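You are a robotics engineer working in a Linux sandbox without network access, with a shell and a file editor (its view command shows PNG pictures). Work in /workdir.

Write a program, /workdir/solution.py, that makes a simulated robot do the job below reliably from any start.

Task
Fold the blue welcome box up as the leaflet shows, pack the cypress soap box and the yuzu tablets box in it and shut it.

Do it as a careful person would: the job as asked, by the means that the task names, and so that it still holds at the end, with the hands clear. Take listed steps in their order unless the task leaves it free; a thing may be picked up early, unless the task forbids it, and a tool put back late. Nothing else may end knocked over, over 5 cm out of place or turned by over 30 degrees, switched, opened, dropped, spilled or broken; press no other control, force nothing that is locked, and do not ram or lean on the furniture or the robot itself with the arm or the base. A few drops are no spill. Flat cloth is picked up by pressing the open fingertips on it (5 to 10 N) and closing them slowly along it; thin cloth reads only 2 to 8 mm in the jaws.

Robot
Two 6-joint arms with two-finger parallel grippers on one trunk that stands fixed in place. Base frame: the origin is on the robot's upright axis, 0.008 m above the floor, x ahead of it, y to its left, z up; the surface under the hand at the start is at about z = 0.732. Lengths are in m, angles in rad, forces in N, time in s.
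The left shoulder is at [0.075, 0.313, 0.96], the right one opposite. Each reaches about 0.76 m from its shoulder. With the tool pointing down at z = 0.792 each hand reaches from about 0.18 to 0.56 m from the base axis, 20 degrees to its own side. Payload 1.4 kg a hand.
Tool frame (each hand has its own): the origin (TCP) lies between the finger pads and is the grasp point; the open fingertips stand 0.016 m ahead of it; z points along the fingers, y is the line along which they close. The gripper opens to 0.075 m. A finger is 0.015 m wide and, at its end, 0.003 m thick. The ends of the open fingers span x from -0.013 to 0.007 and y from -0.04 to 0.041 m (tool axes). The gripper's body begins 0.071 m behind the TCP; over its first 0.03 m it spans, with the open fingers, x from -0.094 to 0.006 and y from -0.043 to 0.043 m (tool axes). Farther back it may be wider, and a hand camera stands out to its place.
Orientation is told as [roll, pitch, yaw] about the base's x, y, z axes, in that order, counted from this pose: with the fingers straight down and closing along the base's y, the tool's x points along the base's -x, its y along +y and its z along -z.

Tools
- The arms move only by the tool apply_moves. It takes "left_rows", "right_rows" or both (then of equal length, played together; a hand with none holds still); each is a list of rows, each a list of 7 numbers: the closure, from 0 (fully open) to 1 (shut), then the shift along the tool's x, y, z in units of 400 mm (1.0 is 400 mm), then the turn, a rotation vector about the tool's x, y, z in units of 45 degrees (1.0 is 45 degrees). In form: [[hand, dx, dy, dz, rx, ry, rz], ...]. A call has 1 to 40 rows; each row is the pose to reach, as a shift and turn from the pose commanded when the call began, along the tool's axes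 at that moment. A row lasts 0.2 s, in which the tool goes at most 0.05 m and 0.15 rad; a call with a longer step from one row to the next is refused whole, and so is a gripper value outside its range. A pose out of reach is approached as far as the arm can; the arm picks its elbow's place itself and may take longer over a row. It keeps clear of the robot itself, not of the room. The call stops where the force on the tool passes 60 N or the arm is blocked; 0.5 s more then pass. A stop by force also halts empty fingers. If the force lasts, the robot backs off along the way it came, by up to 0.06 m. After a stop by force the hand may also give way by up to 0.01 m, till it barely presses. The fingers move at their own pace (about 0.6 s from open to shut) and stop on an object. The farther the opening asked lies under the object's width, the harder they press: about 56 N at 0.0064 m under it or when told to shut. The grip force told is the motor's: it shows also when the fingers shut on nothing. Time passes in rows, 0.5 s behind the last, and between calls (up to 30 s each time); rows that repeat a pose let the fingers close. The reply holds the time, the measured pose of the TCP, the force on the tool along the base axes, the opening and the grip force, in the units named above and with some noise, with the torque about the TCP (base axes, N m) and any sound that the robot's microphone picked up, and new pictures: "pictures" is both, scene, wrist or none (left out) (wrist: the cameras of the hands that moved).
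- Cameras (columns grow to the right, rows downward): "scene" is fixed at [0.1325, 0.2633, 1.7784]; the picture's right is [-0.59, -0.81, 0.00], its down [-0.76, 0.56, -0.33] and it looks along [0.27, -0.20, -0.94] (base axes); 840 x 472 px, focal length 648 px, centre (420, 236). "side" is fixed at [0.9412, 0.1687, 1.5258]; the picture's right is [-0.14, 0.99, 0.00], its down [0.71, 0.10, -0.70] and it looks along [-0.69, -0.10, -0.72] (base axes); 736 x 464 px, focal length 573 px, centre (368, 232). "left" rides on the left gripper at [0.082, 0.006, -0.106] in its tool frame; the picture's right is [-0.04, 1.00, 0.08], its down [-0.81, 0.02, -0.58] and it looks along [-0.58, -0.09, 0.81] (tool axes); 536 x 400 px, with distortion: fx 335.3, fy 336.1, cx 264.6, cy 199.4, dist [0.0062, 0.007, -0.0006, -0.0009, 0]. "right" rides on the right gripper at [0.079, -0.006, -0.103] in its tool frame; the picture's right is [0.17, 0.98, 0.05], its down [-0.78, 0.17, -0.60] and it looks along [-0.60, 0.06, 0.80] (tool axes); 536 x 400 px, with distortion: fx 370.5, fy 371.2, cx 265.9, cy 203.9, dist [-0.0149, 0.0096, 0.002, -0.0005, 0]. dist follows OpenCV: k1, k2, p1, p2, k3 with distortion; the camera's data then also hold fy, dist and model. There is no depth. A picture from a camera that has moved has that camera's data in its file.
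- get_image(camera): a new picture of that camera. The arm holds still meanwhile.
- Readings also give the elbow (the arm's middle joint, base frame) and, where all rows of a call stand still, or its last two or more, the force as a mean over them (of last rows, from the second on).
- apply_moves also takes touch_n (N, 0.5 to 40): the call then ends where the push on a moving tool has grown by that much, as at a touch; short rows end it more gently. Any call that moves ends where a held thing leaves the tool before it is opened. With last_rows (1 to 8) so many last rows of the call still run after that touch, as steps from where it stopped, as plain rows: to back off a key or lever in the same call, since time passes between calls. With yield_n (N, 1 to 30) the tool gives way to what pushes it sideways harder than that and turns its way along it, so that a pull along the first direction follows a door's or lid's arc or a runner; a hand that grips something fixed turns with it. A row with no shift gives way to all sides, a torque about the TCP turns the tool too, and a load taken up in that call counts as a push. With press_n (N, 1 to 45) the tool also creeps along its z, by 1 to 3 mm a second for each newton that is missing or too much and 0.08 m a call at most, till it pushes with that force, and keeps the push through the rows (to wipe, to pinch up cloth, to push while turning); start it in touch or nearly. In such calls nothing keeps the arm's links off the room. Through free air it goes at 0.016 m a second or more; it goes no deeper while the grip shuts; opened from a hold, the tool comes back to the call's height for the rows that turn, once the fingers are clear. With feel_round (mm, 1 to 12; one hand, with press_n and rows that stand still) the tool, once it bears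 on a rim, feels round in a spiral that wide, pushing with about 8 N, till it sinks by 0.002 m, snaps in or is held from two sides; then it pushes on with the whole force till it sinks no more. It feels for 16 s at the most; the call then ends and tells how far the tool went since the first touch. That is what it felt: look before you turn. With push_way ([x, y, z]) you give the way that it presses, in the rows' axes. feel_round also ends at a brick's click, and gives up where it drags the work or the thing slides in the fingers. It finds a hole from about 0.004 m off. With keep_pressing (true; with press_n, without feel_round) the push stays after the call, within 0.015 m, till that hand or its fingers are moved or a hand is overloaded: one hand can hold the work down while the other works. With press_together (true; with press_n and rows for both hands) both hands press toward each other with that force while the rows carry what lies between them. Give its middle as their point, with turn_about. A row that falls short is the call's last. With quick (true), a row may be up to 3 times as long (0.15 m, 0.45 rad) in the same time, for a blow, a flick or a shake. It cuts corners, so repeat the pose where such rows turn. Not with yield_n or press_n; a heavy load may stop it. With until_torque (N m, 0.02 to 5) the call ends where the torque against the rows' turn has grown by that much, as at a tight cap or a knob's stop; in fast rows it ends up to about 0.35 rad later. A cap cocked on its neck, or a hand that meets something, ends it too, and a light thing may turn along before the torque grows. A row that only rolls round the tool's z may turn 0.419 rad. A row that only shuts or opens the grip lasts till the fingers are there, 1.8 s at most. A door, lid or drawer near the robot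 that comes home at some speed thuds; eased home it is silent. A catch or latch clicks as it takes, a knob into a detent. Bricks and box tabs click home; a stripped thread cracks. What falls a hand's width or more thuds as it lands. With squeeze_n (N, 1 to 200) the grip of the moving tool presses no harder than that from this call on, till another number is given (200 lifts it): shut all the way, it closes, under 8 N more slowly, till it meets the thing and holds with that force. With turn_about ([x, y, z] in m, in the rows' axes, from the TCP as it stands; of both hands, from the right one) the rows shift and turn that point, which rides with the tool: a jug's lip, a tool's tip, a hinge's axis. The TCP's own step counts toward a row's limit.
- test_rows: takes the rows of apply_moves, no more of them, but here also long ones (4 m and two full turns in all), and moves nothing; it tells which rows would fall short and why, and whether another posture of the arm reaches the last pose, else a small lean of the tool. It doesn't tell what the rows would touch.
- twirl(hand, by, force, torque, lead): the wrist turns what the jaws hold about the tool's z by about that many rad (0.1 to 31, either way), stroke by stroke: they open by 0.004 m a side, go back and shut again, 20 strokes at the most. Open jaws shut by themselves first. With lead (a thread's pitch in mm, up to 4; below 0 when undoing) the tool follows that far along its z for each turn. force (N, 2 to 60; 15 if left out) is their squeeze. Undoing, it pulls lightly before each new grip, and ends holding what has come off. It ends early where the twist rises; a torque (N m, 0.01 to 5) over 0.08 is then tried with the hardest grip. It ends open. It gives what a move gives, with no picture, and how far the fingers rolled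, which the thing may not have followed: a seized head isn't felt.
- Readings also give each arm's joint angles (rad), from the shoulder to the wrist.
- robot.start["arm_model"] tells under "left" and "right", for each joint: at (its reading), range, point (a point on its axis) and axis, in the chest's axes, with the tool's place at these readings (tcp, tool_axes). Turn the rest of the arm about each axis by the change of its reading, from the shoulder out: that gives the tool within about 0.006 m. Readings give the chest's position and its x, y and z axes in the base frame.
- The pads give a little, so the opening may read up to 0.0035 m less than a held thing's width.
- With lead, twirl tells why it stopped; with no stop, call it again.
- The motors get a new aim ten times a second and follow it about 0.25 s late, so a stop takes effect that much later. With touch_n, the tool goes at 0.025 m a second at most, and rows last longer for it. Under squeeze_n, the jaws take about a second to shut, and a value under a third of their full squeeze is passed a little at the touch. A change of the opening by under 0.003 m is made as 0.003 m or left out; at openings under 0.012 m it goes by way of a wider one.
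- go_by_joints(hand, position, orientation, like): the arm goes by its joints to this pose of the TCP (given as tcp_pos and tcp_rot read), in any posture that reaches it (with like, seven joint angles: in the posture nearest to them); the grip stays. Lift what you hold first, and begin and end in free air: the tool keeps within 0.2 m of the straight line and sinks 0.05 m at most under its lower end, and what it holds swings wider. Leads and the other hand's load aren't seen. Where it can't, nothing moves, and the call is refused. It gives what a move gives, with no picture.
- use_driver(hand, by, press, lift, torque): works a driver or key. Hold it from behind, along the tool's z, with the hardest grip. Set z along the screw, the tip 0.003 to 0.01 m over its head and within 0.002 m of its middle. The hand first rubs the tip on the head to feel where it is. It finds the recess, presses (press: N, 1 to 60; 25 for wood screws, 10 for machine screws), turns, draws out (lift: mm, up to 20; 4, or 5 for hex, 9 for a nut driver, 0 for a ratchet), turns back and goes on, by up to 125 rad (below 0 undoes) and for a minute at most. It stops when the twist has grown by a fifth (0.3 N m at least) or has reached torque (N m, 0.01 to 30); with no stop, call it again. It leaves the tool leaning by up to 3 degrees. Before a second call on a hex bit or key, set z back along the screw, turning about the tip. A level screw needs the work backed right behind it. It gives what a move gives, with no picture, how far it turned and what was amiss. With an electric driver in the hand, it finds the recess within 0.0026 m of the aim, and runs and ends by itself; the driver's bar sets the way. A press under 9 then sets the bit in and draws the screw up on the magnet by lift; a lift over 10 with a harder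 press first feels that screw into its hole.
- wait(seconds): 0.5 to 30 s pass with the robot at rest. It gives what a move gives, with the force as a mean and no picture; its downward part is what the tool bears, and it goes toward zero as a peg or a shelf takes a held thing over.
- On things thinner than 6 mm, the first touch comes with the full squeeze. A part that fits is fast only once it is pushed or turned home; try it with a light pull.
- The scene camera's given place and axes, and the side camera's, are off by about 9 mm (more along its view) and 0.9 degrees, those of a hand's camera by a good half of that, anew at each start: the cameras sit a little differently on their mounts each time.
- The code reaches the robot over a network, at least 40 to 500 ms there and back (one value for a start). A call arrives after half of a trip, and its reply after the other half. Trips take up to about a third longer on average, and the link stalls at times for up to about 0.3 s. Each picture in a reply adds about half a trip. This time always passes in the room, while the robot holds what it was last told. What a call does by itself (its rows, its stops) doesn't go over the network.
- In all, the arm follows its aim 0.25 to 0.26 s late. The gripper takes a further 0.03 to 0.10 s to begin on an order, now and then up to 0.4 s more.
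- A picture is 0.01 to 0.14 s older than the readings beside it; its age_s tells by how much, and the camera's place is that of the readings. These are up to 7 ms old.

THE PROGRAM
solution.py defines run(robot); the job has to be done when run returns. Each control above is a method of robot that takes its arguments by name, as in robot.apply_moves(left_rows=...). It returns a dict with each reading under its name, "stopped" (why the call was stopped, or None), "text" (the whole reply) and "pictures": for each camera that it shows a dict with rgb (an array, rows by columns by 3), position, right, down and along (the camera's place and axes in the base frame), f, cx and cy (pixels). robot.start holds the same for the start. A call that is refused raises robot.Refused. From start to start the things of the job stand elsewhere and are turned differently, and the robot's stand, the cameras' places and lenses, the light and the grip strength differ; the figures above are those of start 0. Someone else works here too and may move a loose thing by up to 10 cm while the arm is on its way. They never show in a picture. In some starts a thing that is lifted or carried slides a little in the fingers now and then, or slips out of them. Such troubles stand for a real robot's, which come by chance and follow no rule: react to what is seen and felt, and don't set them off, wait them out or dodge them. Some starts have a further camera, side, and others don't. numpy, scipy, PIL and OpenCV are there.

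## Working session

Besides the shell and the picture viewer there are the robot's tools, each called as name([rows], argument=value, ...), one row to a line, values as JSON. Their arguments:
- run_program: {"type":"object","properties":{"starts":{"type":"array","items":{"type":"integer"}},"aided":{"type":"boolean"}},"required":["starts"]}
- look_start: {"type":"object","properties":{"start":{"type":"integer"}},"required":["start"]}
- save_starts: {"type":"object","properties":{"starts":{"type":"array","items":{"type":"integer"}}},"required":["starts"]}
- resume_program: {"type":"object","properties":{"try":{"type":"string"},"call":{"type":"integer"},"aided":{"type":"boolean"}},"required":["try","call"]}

Start 0 reads:
time: 0.0
left_tcp_pos: [0.3103, 0.5456, 0.9453]
left_tcp_rot: [0.014, 0.0, 0.002]
left_wrist_force: [-0.3, -0.5, 0.2]
left_torque: [0.02, -0.02, -0.02]
left_gripper_width: 0.075
left_grasp_force: 0.1
left_joint angles: [-0.691, 0.428, 0.0, 1.442, 1.264, 1.581, -0.689]
left_elbow: [0.16, 0.3821, 1.1999]
right_tcp_pos: [0.3616, -0.1557, 0.9442]
right_tcp_rot: [0.002, 0.007, 0.0]
right_wrist_force: [-0.5, 0.7, -0.1]
right_torque: [0.06, 0.0, 0.0]
right_gripper_width: 0.075
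right_grasp_force: 0.1
right_joint angles: [0.393, 0.407, 0.0, 1.477, 1.264, 1.567, 0.394]
right_elbow: [0.1748, -0.252, 1.203]
chest position: [-0.0001, 0.0001, 0.9601]
chest axes: [[1.0, 0.0, 0.0], [0.0, 1.0, 0.0], [0.0, 0.0, 1.0]]
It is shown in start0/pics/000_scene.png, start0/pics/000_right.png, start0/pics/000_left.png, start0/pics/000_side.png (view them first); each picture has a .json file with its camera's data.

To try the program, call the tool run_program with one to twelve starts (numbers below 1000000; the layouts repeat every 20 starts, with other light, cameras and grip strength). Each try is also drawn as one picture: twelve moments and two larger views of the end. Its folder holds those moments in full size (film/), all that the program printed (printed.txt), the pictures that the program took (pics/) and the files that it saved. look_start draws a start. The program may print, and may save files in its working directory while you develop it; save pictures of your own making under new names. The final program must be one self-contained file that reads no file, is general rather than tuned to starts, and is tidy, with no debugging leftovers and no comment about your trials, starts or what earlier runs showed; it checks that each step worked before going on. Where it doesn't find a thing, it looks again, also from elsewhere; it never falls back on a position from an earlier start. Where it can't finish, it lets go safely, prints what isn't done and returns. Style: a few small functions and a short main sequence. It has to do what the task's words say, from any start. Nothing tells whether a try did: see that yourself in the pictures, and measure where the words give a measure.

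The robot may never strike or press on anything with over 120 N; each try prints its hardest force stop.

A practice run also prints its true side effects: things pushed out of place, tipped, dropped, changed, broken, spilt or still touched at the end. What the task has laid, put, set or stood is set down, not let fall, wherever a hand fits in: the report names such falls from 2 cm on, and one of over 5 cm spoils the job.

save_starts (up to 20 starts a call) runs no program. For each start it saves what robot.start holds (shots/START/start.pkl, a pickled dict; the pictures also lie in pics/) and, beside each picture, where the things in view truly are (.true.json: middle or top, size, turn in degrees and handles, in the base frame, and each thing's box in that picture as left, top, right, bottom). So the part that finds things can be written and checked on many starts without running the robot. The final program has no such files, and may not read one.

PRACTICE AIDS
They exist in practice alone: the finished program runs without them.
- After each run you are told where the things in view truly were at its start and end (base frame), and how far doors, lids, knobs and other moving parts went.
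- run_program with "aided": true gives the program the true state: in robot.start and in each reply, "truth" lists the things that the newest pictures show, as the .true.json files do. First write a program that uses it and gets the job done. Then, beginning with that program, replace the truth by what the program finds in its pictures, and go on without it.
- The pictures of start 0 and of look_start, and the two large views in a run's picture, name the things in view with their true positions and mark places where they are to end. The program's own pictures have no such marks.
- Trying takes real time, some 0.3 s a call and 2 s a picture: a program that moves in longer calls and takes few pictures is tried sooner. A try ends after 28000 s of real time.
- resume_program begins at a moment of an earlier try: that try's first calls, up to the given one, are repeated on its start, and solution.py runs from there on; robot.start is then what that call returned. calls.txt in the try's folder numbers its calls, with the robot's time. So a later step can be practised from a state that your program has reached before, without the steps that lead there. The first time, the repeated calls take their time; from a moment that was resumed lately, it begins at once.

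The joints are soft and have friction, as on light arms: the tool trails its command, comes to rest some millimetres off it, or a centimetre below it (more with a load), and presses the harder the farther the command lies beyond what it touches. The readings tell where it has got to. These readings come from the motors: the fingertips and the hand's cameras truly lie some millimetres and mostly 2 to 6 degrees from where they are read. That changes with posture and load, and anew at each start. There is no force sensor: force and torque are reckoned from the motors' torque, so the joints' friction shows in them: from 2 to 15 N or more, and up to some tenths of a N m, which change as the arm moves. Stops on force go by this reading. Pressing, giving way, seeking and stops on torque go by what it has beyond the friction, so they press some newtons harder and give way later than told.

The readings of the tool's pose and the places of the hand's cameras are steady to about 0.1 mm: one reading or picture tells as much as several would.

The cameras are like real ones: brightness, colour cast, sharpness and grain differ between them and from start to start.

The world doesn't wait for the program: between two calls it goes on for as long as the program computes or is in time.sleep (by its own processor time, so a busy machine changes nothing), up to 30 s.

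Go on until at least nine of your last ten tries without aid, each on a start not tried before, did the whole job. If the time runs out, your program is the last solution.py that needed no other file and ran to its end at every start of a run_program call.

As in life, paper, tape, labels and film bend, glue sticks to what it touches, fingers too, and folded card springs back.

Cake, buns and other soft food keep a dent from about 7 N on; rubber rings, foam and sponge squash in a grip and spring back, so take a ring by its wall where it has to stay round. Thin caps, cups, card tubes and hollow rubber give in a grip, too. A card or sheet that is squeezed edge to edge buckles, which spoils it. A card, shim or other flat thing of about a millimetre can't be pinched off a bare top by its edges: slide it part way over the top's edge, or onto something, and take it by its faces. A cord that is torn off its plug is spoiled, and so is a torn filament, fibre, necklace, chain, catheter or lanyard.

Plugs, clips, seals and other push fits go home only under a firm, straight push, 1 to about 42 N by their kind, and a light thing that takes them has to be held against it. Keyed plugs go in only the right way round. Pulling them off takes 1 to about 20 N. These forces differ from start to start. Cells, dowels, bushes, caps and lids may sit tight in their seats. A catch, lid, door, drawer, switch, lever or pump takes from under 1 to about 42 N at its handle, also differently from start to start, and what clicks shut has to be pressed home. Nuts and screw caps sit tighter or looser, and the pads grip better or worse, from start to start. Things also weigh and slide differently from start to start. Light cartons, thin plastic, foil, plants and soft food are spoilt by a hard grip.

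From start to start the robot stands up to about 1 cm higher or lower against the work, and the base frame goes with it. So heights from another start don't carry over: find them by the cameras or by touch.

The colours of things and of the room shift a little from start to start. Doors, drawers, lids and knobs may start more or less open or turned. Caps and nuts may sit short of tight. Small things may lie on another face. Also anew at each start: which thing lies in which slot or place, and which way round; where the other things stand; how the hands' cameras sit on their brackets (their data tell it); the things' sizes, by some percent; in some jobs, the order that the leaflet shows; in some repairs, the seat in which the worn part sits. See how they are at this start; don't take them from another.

```bash
cd /workdir; ls -laR . | head -60; cat start0/pics/*.json | head -150; nproc; free -g; python3 -c "import cv2, scipy, numpy; print(cv2.__version__, scipy.__version__, numpy.__version__)"
```

```text
.:
total 16
drwxr-xr-x  4 agent agent 4096 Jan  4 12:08 .
drwxr-xr-x 22 root  root  4096 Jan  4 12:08 ..
drwxr-xr-x  2 agent agent 4096 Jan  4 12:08 pics
drwxr-xr-x  3 agent agent 4096 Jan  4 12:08 start0

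./pics:
total 8
drwxr-xr-x 2 agent agent 4096 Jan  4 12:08 .
drwxr-xr-x 4 agent agent 4096 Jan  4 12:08 ..

./start0:
total 12
drwxr-xr-x 3 agent agent 4096 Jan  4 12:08 .
drwxr-xr-x 4 agent agent 4096 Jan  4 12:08 ..
drwxr-xr-x 2 agent agent 4096 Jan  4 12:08 pics

./start0/pics:
total 1588
drwxr-xr-x 2 agent agent   4096 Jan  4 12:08 .
drwxr-xr-x 3 agent agent   4096 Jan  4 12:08 ..
-rw-r--r-- 1 agent agent    273 Jan  1  1970 000_left.json
-rw-r--r-- 1 agent agent 246230 Jan  1  1970 000_left.png
-rw-r--r-- 1 agent agent    278 Jan  1  1970 000_right.json
-rw-r--r-- 1 agent agent 266106 Jan  1  1970 000_right.png
-rw-r--r-- 1 agent agent    198 Jan  1  1970 000_scene.json
-rw-r--r-- 1 agent agent 616038 Jan  1  1970 000_scene.png
-rw-r--r-- 1 agent agent    197 Jan  1  1970 000_side.json
-rw-r--r-- 1 agent agent 465066 Jan  1  1970 000_side.png
{"position": [0.2291, 0.5502, 1.051], "right": [0.037, 0.9968, -0.071], "down": [0.8147, 0.011, 0.5798], "along": [0.5786, -0.0793, -0.8117], "f": 335.3, "cx": 264.6, "cy": 199.4, "fy": 336.1, "dist": [0.0062, 0.007, -0.0006, -0.0009, 0], "model": "radial", "age_s": 0.032}{"position": [0.2839, -0.1627, 1.0486], "right": [-0.1721, 0.9837, -0.0527], "down": [0.7838, 0.1691, 0.5975], "along": [0.5966, 0.0616, -0.8001], "f": 370.5, "cx": 265.9, "cy": 203.9, "fy": 371.2, "dist": [-0.0149, 0.0096, 0.002, -0.0005, 0], "model": "radial", "age_s": 0.034}{"position": [0.1325, 0.2633, 1.7784], "right": [-0.5898, -0.8076, 0.0], "down": [-0.7621, 0.5565, -0.331], "along": [0.2673, -0.1952, -0.9436], "f": 648.4, "cx": 420.0, "cy": 236.0, "age_s": 0.049}{"position": [0.9412, 0.1687, 1.5258], "right": [-0.1424, 0.9898, 0.0], "down": [0.7094, 0.102, -0.6974], "along": [-0.6903, -0.0993, -0.7167], "f": 573.0, "cx": 368.0, "cy": 232.0, "age_s": 0.034}2
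               total        used        free      shared  buff/cache   available
Mem:               3           0           3           0           0           3
Swap:              0           0           0
4.12.0 1.16.1 2.3.5
```

View /workdir/start0/pics/000_scene.png

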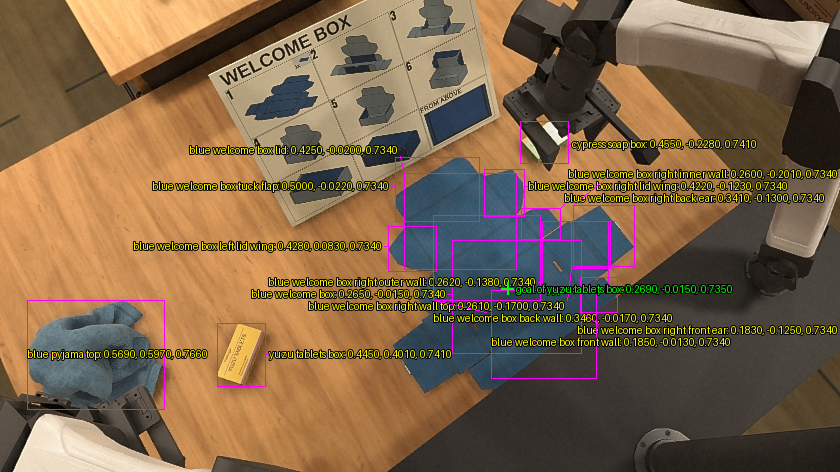

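View /workdir/start0/pics/000_right.png

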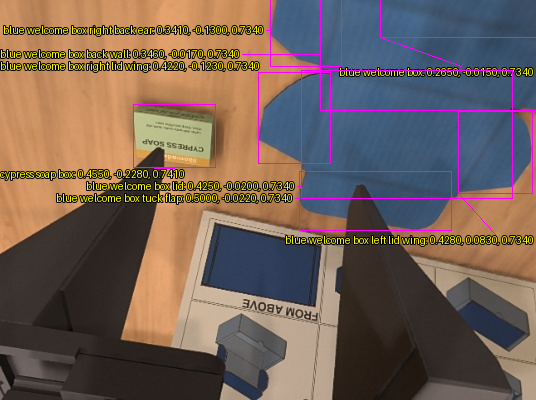

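View /workdir/start0/pics/000_left.png

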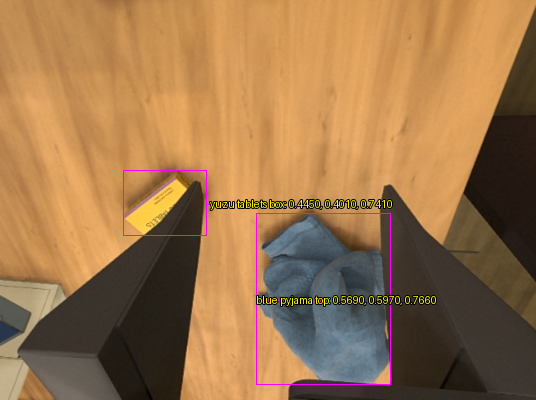

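View /workdir/start0/pics/000_side.png

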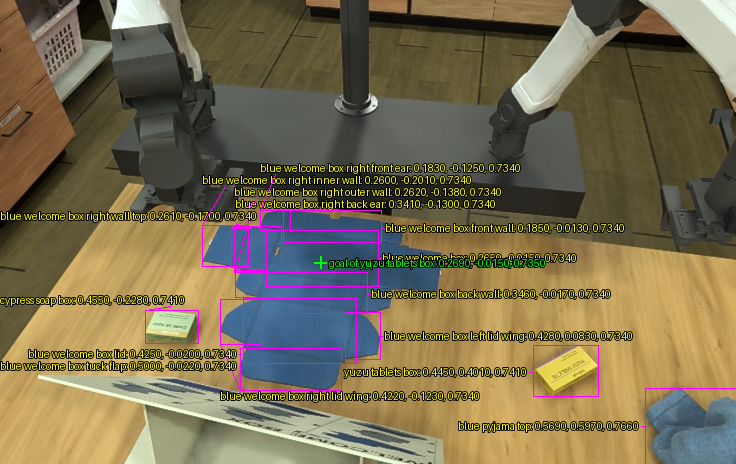

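save_starts(starts=[0,1,2,3,4,5,6,7,8,9])

```text
shots/0: start.pkl, pics/000_scene.true.json, pics/000_right.true.json, pics/000_left.true.json, pics/000_side.true.json
shots/1: start.pkl, pics/000_scene.true.json, pics/000_right.true.json, pics/000_left.true.json, pics/000_side.true.json
shots/2: start.pkl, pics/000_scene.true.json, pics/000_right.true.json, pics/000_left.true.json, pics/000_side.true.json
shots/3: start.pkl, pics/000_scene.true.json, pics/000_right.true.json, pics/000_left.true.json, pics/000_side.true.json
shots/4: start.pkl, pics/000_scene.true.json, pics/000_right.true.json, pics/000_left.true.json, pics/000_side.true.json
shots/5: start.pkl, pics/000_scene.true.json, pics/000_right.true.json, pics/000_left.true.json, pics/000_side.true.json
shots/6: start.pkl, pics/000_scene.true.json, pics/000_right.true.json, pics/000_left.true.json, pics/000_side.true.json
shots/7: start.pkl, pics/000_scene.true.json, pics/000_right.true.json, pics/000_left.true.json, pics/000_side.true.json
shots/8: start.pkl, pics/000_scene.true.json, pics/000_right.true.json, pics/000_left.true.json, pics/000_side.true.json
shots/9: start.pkl, pics/000_scene.true.json, pics/000_right.true.json, pics/000_left.true.json, pics/000_side.true.json
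```

```bash
cd /workdir; ls -R shots/0; cat shots/0/pics/000_scene.true.json; python3 -c "
import pickle
d=pickle.load(open('shots/0/start.pkl','rb'))
for k,v in d.items():
    if k!='pictures': print(k,':',v)
for k,v in d['pictures'].items():
    print(k,{a:(b if a!='rgb' else b.shape) for a,b in v.items()})
"
```

```text
shots/0:
pics
start.pkl

shots/0/pics:
000_left.json
000_left.png
000_left.true.json
000_right.json
000_right.png
000_right.true.json
000_scene.json
000_scene.png
000_scene.true.json
000_side.json
000_side.png
000_side.true.json
{"time_s": 0.0, "things": [{"name": "blue welcome box", "centre": [0.265, -0.015, 0.734], "size": [0.186, 0.103, 0.003], "yaw": -92.0, "tilt": 0, "foot_top_z": [0.732, 0.735], "box": [452, 240, 581, 353]}, {"name": "cypress soap box", "centre": [0.455, -0.228, 0.741], "size": [0.07, 0.046, 0.018], "yaw": -89.0, "tilt": 0, "foot_top_z": [0.732, 0.75], "box": [520, 121, 568, 163]}, {"name": "blue welcome box inside", "top": [0.269, -0.015, 0.735], "size": [0.142, 0.076], "yaw": -92.0}, {"name": "yuzu tablets box", "centre": [0.445, 0.401, 0.741], "size": [0.088, 0.044, 0.017], "yaw": -53.0, "tilt": 0, "foot_top_z": [0.732, 0.749], "box": [217, 323, 265, 386]}, {"name": "blue welcome box right back ear", "centre": [0.341, -0.13, 0.734], "handles": [[0.337, -0.147, 0.734]], "moves": "turns", "axis": [-1.0, 0.03, 0.0], "pivot": [0.344, -0.107, 0.734], "now": 0.0, "shut_open": [90.0, 0.0], "box": [521, 208, 560, 239]}, {"name": "blue welcome box right lid wing", "centre": [0.422, -0.123, 0.734], "handles": [[0.432, -0.143, 0.734]], "moves": "turns", "axis": [-1.0, 0.03, 0.0], "pivot": [0.421, -0.101, 0.734], "now": 0.0, "shut_open": [90.0, 0.0], "box": [484, 169, 524, 216]}, {"name": "blue welcome box right outer wall", "centre": [0.262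, -0.138, 0.734], "moves": "turns", "axis": [-1.0, 0.03, 0.0], "pivot": [0.263, -0.108, 0.734], "now": -0.0, "shut_open": [90.0, 0.0], "box": [542, 221, 608, 289]}, {"name": "blue welcome box right wall top", "centre": [0.261, -0.17, 0.734], "moves": "turns", "axis": [-1.0, 0.03, 0.0], "pivot": [0.261, -0.166, 0.734], "now": -0.0, "shut_open": [90.0, 0.0], "box": [571, 221, 610, 268]}, {"name": "blue welcome box right inner wall", "centre": [0.26, -0.201, 0.734], "handles": [[0.26, -0.222, 0.734]], "moves": "turns", "axis": [-1.0, 0.03, 0.0], "pivot": [0.261, -0.173, 0.734], "now": -0.0, "shut_open": [90.0, 0.0], "box": [573, 205, 634, 266]}, {"name": "blue welcome box back wall", "centre": [0.346, -0.017, 0.734], "moves": "turns", "axis": [-0.03, -1.0, 0.0], "pivot": [0.317, -0.017, 0.734], "now": -0.0, "shut_open": [90.0, 0.0], "box": [433, 215, 540, 300]}, {"name": "blue welcome box lid", "centre": [0.425, -0.02, 0.734], "moves": "turns", "axis": [-0.03, -1.0, 0.0], "pivot": [0.375, -0.018, 0.734], "now": -0.0, "shut_open": [90.0, 0.0], "box": [404, 173, 516, 269]}, {"name": "blue welcome box right front ear", "centre": [0.183, -0.125, 0.734], "handles": [[0.187, -0.142, 0.734]], "moves": "turns", "axis": [-1.0, 0.03, 0.0], "pivot": [0.182, -0.103, 0.734], "now": -0.0, "shut_open": [90.0, 0.0], "box": [580, 277, 617, 312]}, {"name": "blue welcome box tuck flap", "centre": [0.5, -0.022, 0.734], "handles": [[0.518, -0.022, 0.734]], "moves": "turns", "axis": [-0.03, -1.0, 0.0], "pivot": [0.474, -0.021, 0.734], "now": -0.0, "shut_open": [90.0, 0.0], "box": [395, 157, 479, 221]}, {"name": "blue welcome box front wall", "centre": [0.185, -0.013, 0.734], "moves": "turns", "axis": [0.03, 1.0, 0.0], "pivot": [0.214, -0.014, 0.734], "now": 0.0, "shut_open": [90.0, 0.0], "box":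 [491, 290, 596, 378]}, {"name": "blue pyjama top", "centre": [0.569, 0.597, 0.766], "corners": [[0.527, 0.694, 0.735], [0.454, 0.566, 0.741], [0.629, 0.509, 0.741], [0.654, 0.655, 0.746]], "top_z": 0.849, "own_corners": [[0.597, 0.499, 0.735], [0.604, 0.591, 0.734], [0.644, 0.663, 0.736], [0.472, 0.566, 0.733]], "lies_open": 0.23, "neck": [0.532, 0.693, 0.743], "box": [27, 300, 164, 409]}, {"name": "blue welcome box left lid wing", "centre": [0.428, 0.083, 0.734], "handles": [[0.439, 0.103, 0.734]], "moves": "turns", "axis": [1.0, -0.03, 0.0], "pivot": [0.425, 0.062, 0.734], "now": 0.0, "shut_open": [90.0, 0.0], "box": [388, 226, 436, 271]}]}stopped : None
text : time: 0.0
left_tcp_pos: [0.3103, 0.5456, 0.9453]
left_tcp_rot: [0.014, 0.0, 0.002]
left_wrist_force: [-0.3, -0.5, 0.2]
left_torque: [0.02, -0.02, -0.02]
left_gripper_width: 0.075
left_grasp_force: 0.1
left_joint angles: [-0.691, 0.428, 0.0, 1.442, 1.264, 1.581, -0.689]
left_elbow: [0.16, 0.3821, 1.1999]
right_tcp_pos: [0.3616, -0.1557, 0.9442]
right_tcp_rot: [0.002, 0.007, 0.0]
right_wrist_force: [-0.5, 0.7, -0.1]
right_torque: [0.06, 0.0, 0.0]
right_gripper_width: 0.075
right_grasp_force: 0.1
right_joint angles: [0.393, 0.407, 0.0, 1.477, 1.264, 1.567, 0.394]
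right_elbow: [0.1748, -0.252, 1.203]
chest position: [-0.0001, 0.0001, 0.9601]
chest axes: [[1.0, 0.0, 0.0], [0.0, 1.0, 0.0], [0.0, 0.0, 1.0]]
time : 0.0
left_tcp_pos : [0.3103, 0.5456, 0.9453]
left_tcp_rot : [0.014, 0.0, 0.002]
left_wrist_force : [-0.3, -0.5, 0.2]
left_torque : [0.02, -0.02, -0.02]
left_gripper_width : 0.075
left_grasp_force : 0.1
left_joint angles : [-0.691, 0.428, 0.0, 1.442, 1.264, 1.581, -0.689]
left_elbow : [0.16, 0.3821, 1.1999]
right_tcp_pos : [0.3616, -0.1557, 0.9442]
right_tcp_rot : [0.002, 0.007, 0.0]
right_wrist_force : [-0.5, 0.7, -0.1]
right_torque : [0.06, 0.0, 0.0]
right_gripper_width : 0.075
right_grasp_force : 0.1
right_joint angles : [0.393, 0.407, 0.0, 1.477, 1.264, 1.567, 0.394]
right_elbow : [0.1748, -0.252, 1.203]
chest position : [-0.0001, 0.0001, 0.9601]
chest axes : [[1.0, 0.0, 0.0], [0.0, 1.0, 0.0], [0.0, 0.0, 1.0]]
arm_model : {'left': {'at': [-0.69063, 0.42691, 0.0, 1.44234, 1.26344, 1.58144, -0.68888], 'range': [[-2.58309, 3.01942], [-1.53589, 2.05949], [0.0, 0.0], [0.03491, 3.05433], [-1.53589, 1.53589], [0.03491, 3.10669], [-2.05949, 2.05949]], 'point': [[0.06, 0.3, -0.0409], [0.0754, 0.3127, 0.0], [0.0754, 0.3127, 0.0], [0.1597, 0.3824, 0.2403], [0.3538, 0.5428, 0.2256], [0.3848, 0.5684, 0.152], [0.3543, 0.5437, 0.1163]], 'axis': [[0.0, 0.0, -1.0], [-0.637, 0.7709, 0.0], [0.0, 0.0, 0.0], [-0.637, 0.7709, 0.0], [-0.637, 0.7709, 0.0], [0.7708, 0.637, 0.009], [-0.0002, -0.0139, 0.9999]], 'slides': [False, False, False, False, False, False, False], 'tcp': [0.3103, 0.5454, -0.0147], 'tool_axes': [[-1.0, -0.0017, -0.0002], [-0.0017, 0.9999, 0.0139], [0.0002, 0.0139, -0.9999]]}, 'right': {'at': [0.39357, 0.40614, 0.0, 1.47725, 1.26309, 1.56643, 0.3941], 'range': [[-2.58309, 3.01942], [-1.53589, 2.05949], [0.0, 0.0], [0.03491, 3.05433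], [-1.53589, 1.53589], [0.03491, 3.10669], [-2.05949, 2.05949]], 'point': [[0.06, -0.3, -0.0409], [0.0785, -0.2923, 0.0], [0.0785, -0.2923, 0.0], [0.1748, -0.2523, 0.2425], [0.4071, -0.1559, 0.2243], [0.4433, -0.1409, 0.1501], [0.4066, -0.1559, 0.115]], 'axis': [[0.0, 0.0, 1.0], [-0.3834, 0.9236, 0.0], [0.0, 0.0, 0.0], [-0.3834, 0.9236, 0.0], [-0.3834, 0.9236, 0.0], [-0.9236, -0.3834, 0.0049], [-0.0062, 0.0021, -1.0]], 'slides': [False, False, False, False, False, False, False], 'tcp': [0.3618, -0.1556, -0.0157], 'tool_axes': [[-1.0, 0.0006, 0.0062], [0.0006, 1.0, 0.0021], [-0.0062, 0.0021, -1.0]]}}
scene {'position': array([0.1325, 0.2633, 1.7784]), 'right': array([-0.5898, -0.8076,  0.    ]), 'down': array([-0.7621,  0.5565, -0.331 ]), 'along': array([ 0.2673, -0.1952, -0.9436]), 'f': 648.4, 'cx': 420.0, 'cy': 236.0, 'age_s': 0.049, 'rgb': (472, 840, 3)}
right {'position': array([ 0.2839, -0.1627,  1.0486]), 'right': array([-0.1721,  0.9837, -0.0527]), 'down': array([0.7838, 0.1691, 0.5975]), 'along': array([ 0.5966,  0.0616, -0.8001]), 'f': 370.5, 'cx': 265.9, 'cy': 203.9, 'fy': 371.2, 'dist': array([-0.0149,  0.0096,  0.002 , -0.0005,  0.    ]), 'model': 'radial', 'age_s': 0.034, 'rgb': (400, 536, 3)}
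left {'position': array([0.2291, 0.5502, 1.051 ]), 'right': array([ 0.037 ,  0.9968, -0.071 ]), 'down': array([0.8147, 0.011 , 0.5798]), 'along': array([ 0.5786, -0.0793, -0.8117]), 'f': 335.3, 'cx': 264.6, 'cy': 199.4, 'fy': 336.1, 'dist': array([ 0.0062,  0.007 , -0.0006, -0.0009,  0.    ]), 'model': 'radial', 'age_s': 0.032, 'rgb': (400, 536, 3)}
side {'position': array([0.9412, 0.1687, 1.5258]), 'right': array([-0.1424,  0.9898,  0.    ]), 'down': array([ 0.7094,  0.102 , -0.6974]), 'along': array([-0.6903, -0.0993, -0.7167]), 'f': 573.0, 'cx': 368.0, 'cy': 232.0, 'age_s': 0.034, 'rgb': (464, 736, 3)}
```

save_starts(starts=[10,11,12,13,14,15,16,17,18,19])

```text
shots/10: start.pkl, pics/000_scene.true.json, pics/000_right.true.json, pics/000_left.true.json, pics/000_side.true.json
shots/11: start.pkl, pics/000_scene.true.json, pics/000_right.true.json, pics/000_left.true.json, pics/000_side.true.json
shots/12: start.pkl, pics/000_scene.true.json, pics/000_right.true.json, pics/000_left.true.json, pics/000_side.true.json
shots/13: start.pkl, pics/000_scene.true.json, pics/000_right.true.json, pics/000_left.true.json, pics/000_side.true.json
shots/14: start.pkl, pics/000_scene.true.json, pics/000_right.true.json, pics/000_left.true.json, pics/000_side.true.json
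shots/15: start.pkl, pics/000_scene.true.json, pics/000_right.true.json, pics/000_left.true.json, pics/000_side.true.json
shots/16: start.pkl, pics/000_scene.true.json, pics/000_right.true.json, pics/000_left.true.json, pics/000_side.true.json
shots/17: start.pkl, pics/000_scene.true.json, pics/000_right.true.json, pics/000_left.true.json, pics/000_side.true.json
shots/18: start.pkl, pics/000_scene.true.json, pics/000_right.true.json, pics/000_left.true.json, pics/000_side.true.json
shots/19: start.pkl, pics/000_scene.true.json, pics/000_right.true.json, pics/000_left.true.json, pics/000_side.true.json
```

```bash
cd /workdir; mkdir -p v; python3 -c "
from PIL import Image
im=Image.open('shots/0/pics/000_scene.png')
im.crop((200,0,510,235)).resize((1550,1175),Image.LANCZOS).save('v/leaf.png')
im.crop((370,140,660,410)).resize((1160,1080),Image.LANCZOS).save('v/blank.png')
W=Image.new('RGB',(4*480,5*270))
for i in range(20):
    W.paste(Image.open(f'shots/{i}/pics/000_scene.png').resize((480,270)),((i%4)*480,(i//4)*270))
W.save('v/all.png')
"
python3 - <<'E'
import json,glob
for i in range(20):
    T={}
    for f in glob.glob(f'/workdir/shots/{i}/pics/*.true.json'):
        for t in json.load(open(f))['things']: T[t['name']]=t
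    s=f'{i} '
    for n in ['blue welcome box','cypress soap box','yuzu tablets box']:
        t=T.get(n)
        s+= f"{t['centre']} {t['size']} {t['yaw']} | " if t else 'none |'
    print(s,[ (n,T[n]['centre']) for n in T if 'box' not in n])
E
```

```text
0 [0.265, -0.015, 0.734] [0.186, 0.103, 0.003] -92.0 | [0.455, -0.228, 0.741] [0.07, 0.046, 0.018] -89.0 | [0.445, 0.401, 0.741] [0.088, 0.044, 0.017] -53.0 |  [('blue pyjama top', [0.569, 0.597, 0.766])]
1 [0.379, -0.088, 0.733] [0.186, 0.103, 0.003] -105.0 | [0.518, -0.433, 0.742] [0.075, 0.05, 0.019] 79.0 | [0.606, 0.207, 0.741] [0.088, 0.044, 0.017] -7.0 |  [('blue pyjama top', [0.74, 0.499, 0.766])]
2 [0.424, -0.014, 0.733] [0.186, 0.103, 0.003] -55.0 | [0.575, -0.233, 0.741] [0.072, 0.048, 0.019] -16.0 | [0.501, 0.308, 0.739] [0.091, 0.045, 0.015] 144.0 |  []
3 [0.312, 0.087, 0.739] [0.186, 0.103, 0.003] -86.0 | [0.396, -0.213, 0.747] [0.081, 0.054, 0.019] 151.0 | [0.488, 0.367, 0.745] [0.093, 0.047, 0.015] -16.0 |  []
4 [0.308, -0.063, 0.748] [0.186, 0.103, 0.003] -111.0 | [0.447, -0.425, 0.757] [0.069, 0.046, 0.019] -121.0 | [0.563, 0.277, 0.754] [0.097, 0.049, 0.015] -95.0 |  []
5 [0.271, 0.055, 0.739] [0.186, 0.103, 0.003] -107.0 | [0.454, -0.253, 0.746] [0.08, 0.053, 0.018] -10.0 | [0.531, 0.332, 0.745] [0.092, 0.046, 0.016] -165.0 |  []
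6 [0.29, 0.174, 0.74] [0.186, 0.103, 0.003] -82.0 | [0.439, -0.124, 0.747] [0.077, 0.051, 0.018] -144.0 | [0.399, 0.504, 0.747] [0.086, 0.043, 0.017] 149.0 |  []
7 [0.351, -0.049, 0.735] [0.186, 0.103, 0.003] -125.0 | [0.482, -0.322, 0.743] [0.08, 0.053, 0.019] -16.0 | [0.414, 0.289, 0.741] [0.093, 0.046, 0.015] -123.0 |  []
8 [0.337, 0.084, 0.74] [0.186, 0.103, 0.003] -122.0 | [0.466, -0.296, 0.747] [0.077, 0.051, 0.018] -92.0 | [0.549, 0.358, 0.747] [0.096, 0.048, 0.017] -83.0 |  []
9 [0.345, 0.054, 0.749] [0.186, 0.103, 0.003] -93.0 | [0.515, -0.247, 0.757] [0.073, 0.048, 0.019] 140.0 | [0.573, 0.34, 0.756] [0.095, 0.048, 0.016] 129.0 |  []
10 [0.394, 0.13, 0.739] [0.186, 0.103, 0.003] -95.0 | [0.581, -0.092, 0.746] [0.074, 0.05, 0.017] 88.0 | [0.56, 0.368, 0.745] [0.091, 0.045, 0.015] 99.0 |  []
11 [0.294, 0.115, 0.736] [0.186, 0.103, 0.003] -85.0 | [0.473, -0.088, 0.743] [0.074, 0.049, 0.017] 67.0 | [0.372, 0.489, 0.743] [0.086, 0.043, 0.017] 26.0 |  []
12 [0.267, 0.041, 0.732] [0.186, 0.103, 0.003] -118.0 | [0.454, -0.223, 0.739] [0.079, 0.053, 0.018] -158.0 | [0.462, 0.354, 0.738] [0.096, 0.048, 0.015] 130.0 |  []
13 [0.252, -0.098, 0.747] [0.186, 0.103, 0.003] -104.0 | [0.363, -0.357, 0.754] [0.078, 0.052, 0.018] 154.0 | [0.539, 0.209, 0.754] [0.086, 0.043, 0.017] -139.0 |  []
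14 [0.429, -0.057, 0.736] [0.186, 0.103, 0.003] -134.0 | [0.505, -0.312, 0.744] [0.074, 0.049, 0.017] -115.0 | [0.601, 0.391, 0.742] [0.092, 0.046, 0.015] -64.0 |  []
15 [0.337, 0.101, 0.732] [0.186, 0.103, 0.003] -66.0 | [0.565, -0.192, 0.74] [0.08, 0.053, 0.019] 124.0 | [0.494, 0.434, 0.738] [0.084, 0.042, 0.016] 10.0 |  []
16 [0.377, -0.097, 0.743] [0.186, 0.103, 0.003] -82.0 | [0.551, -0.262, 0.751] [0.071, 0.047, 0.018] -16.0 | [0.511, 0.309, 0.75] [0.088, 0.044, 0.016] 84.0 |  []
17 [0.319, -0.067, 0.743] [0.186, 0.103, 0.003] -101.0 | [0.576, -0.334, 0.75] [0.078, 0.052, 0.018] 0.0 | [0.492, 0.277, 0.75] [0.095, 0.048, 0.017] 167.0 |  []
18 [0.359, -0.02, 0.742] [0.186, 0.103, 0.003] -105.0 | [0.588, -0.226, 0.75] [0.076, 0.051, 0.018] 120.0 | [0.354, 0.377, 0.749] [0.097, 0.048, 0.016] 50.0 |  []
19 [0.393, -0.129, 0.746] [0.186, 0.103, 0.003] -89.0 | [0.512, -0.379, 0.754] [0.078, 0.052, 0.019] 177.0 | [0.454, 0.212, 0.752] [0.097, 0.049, 0.016] 118.0 |  []
```

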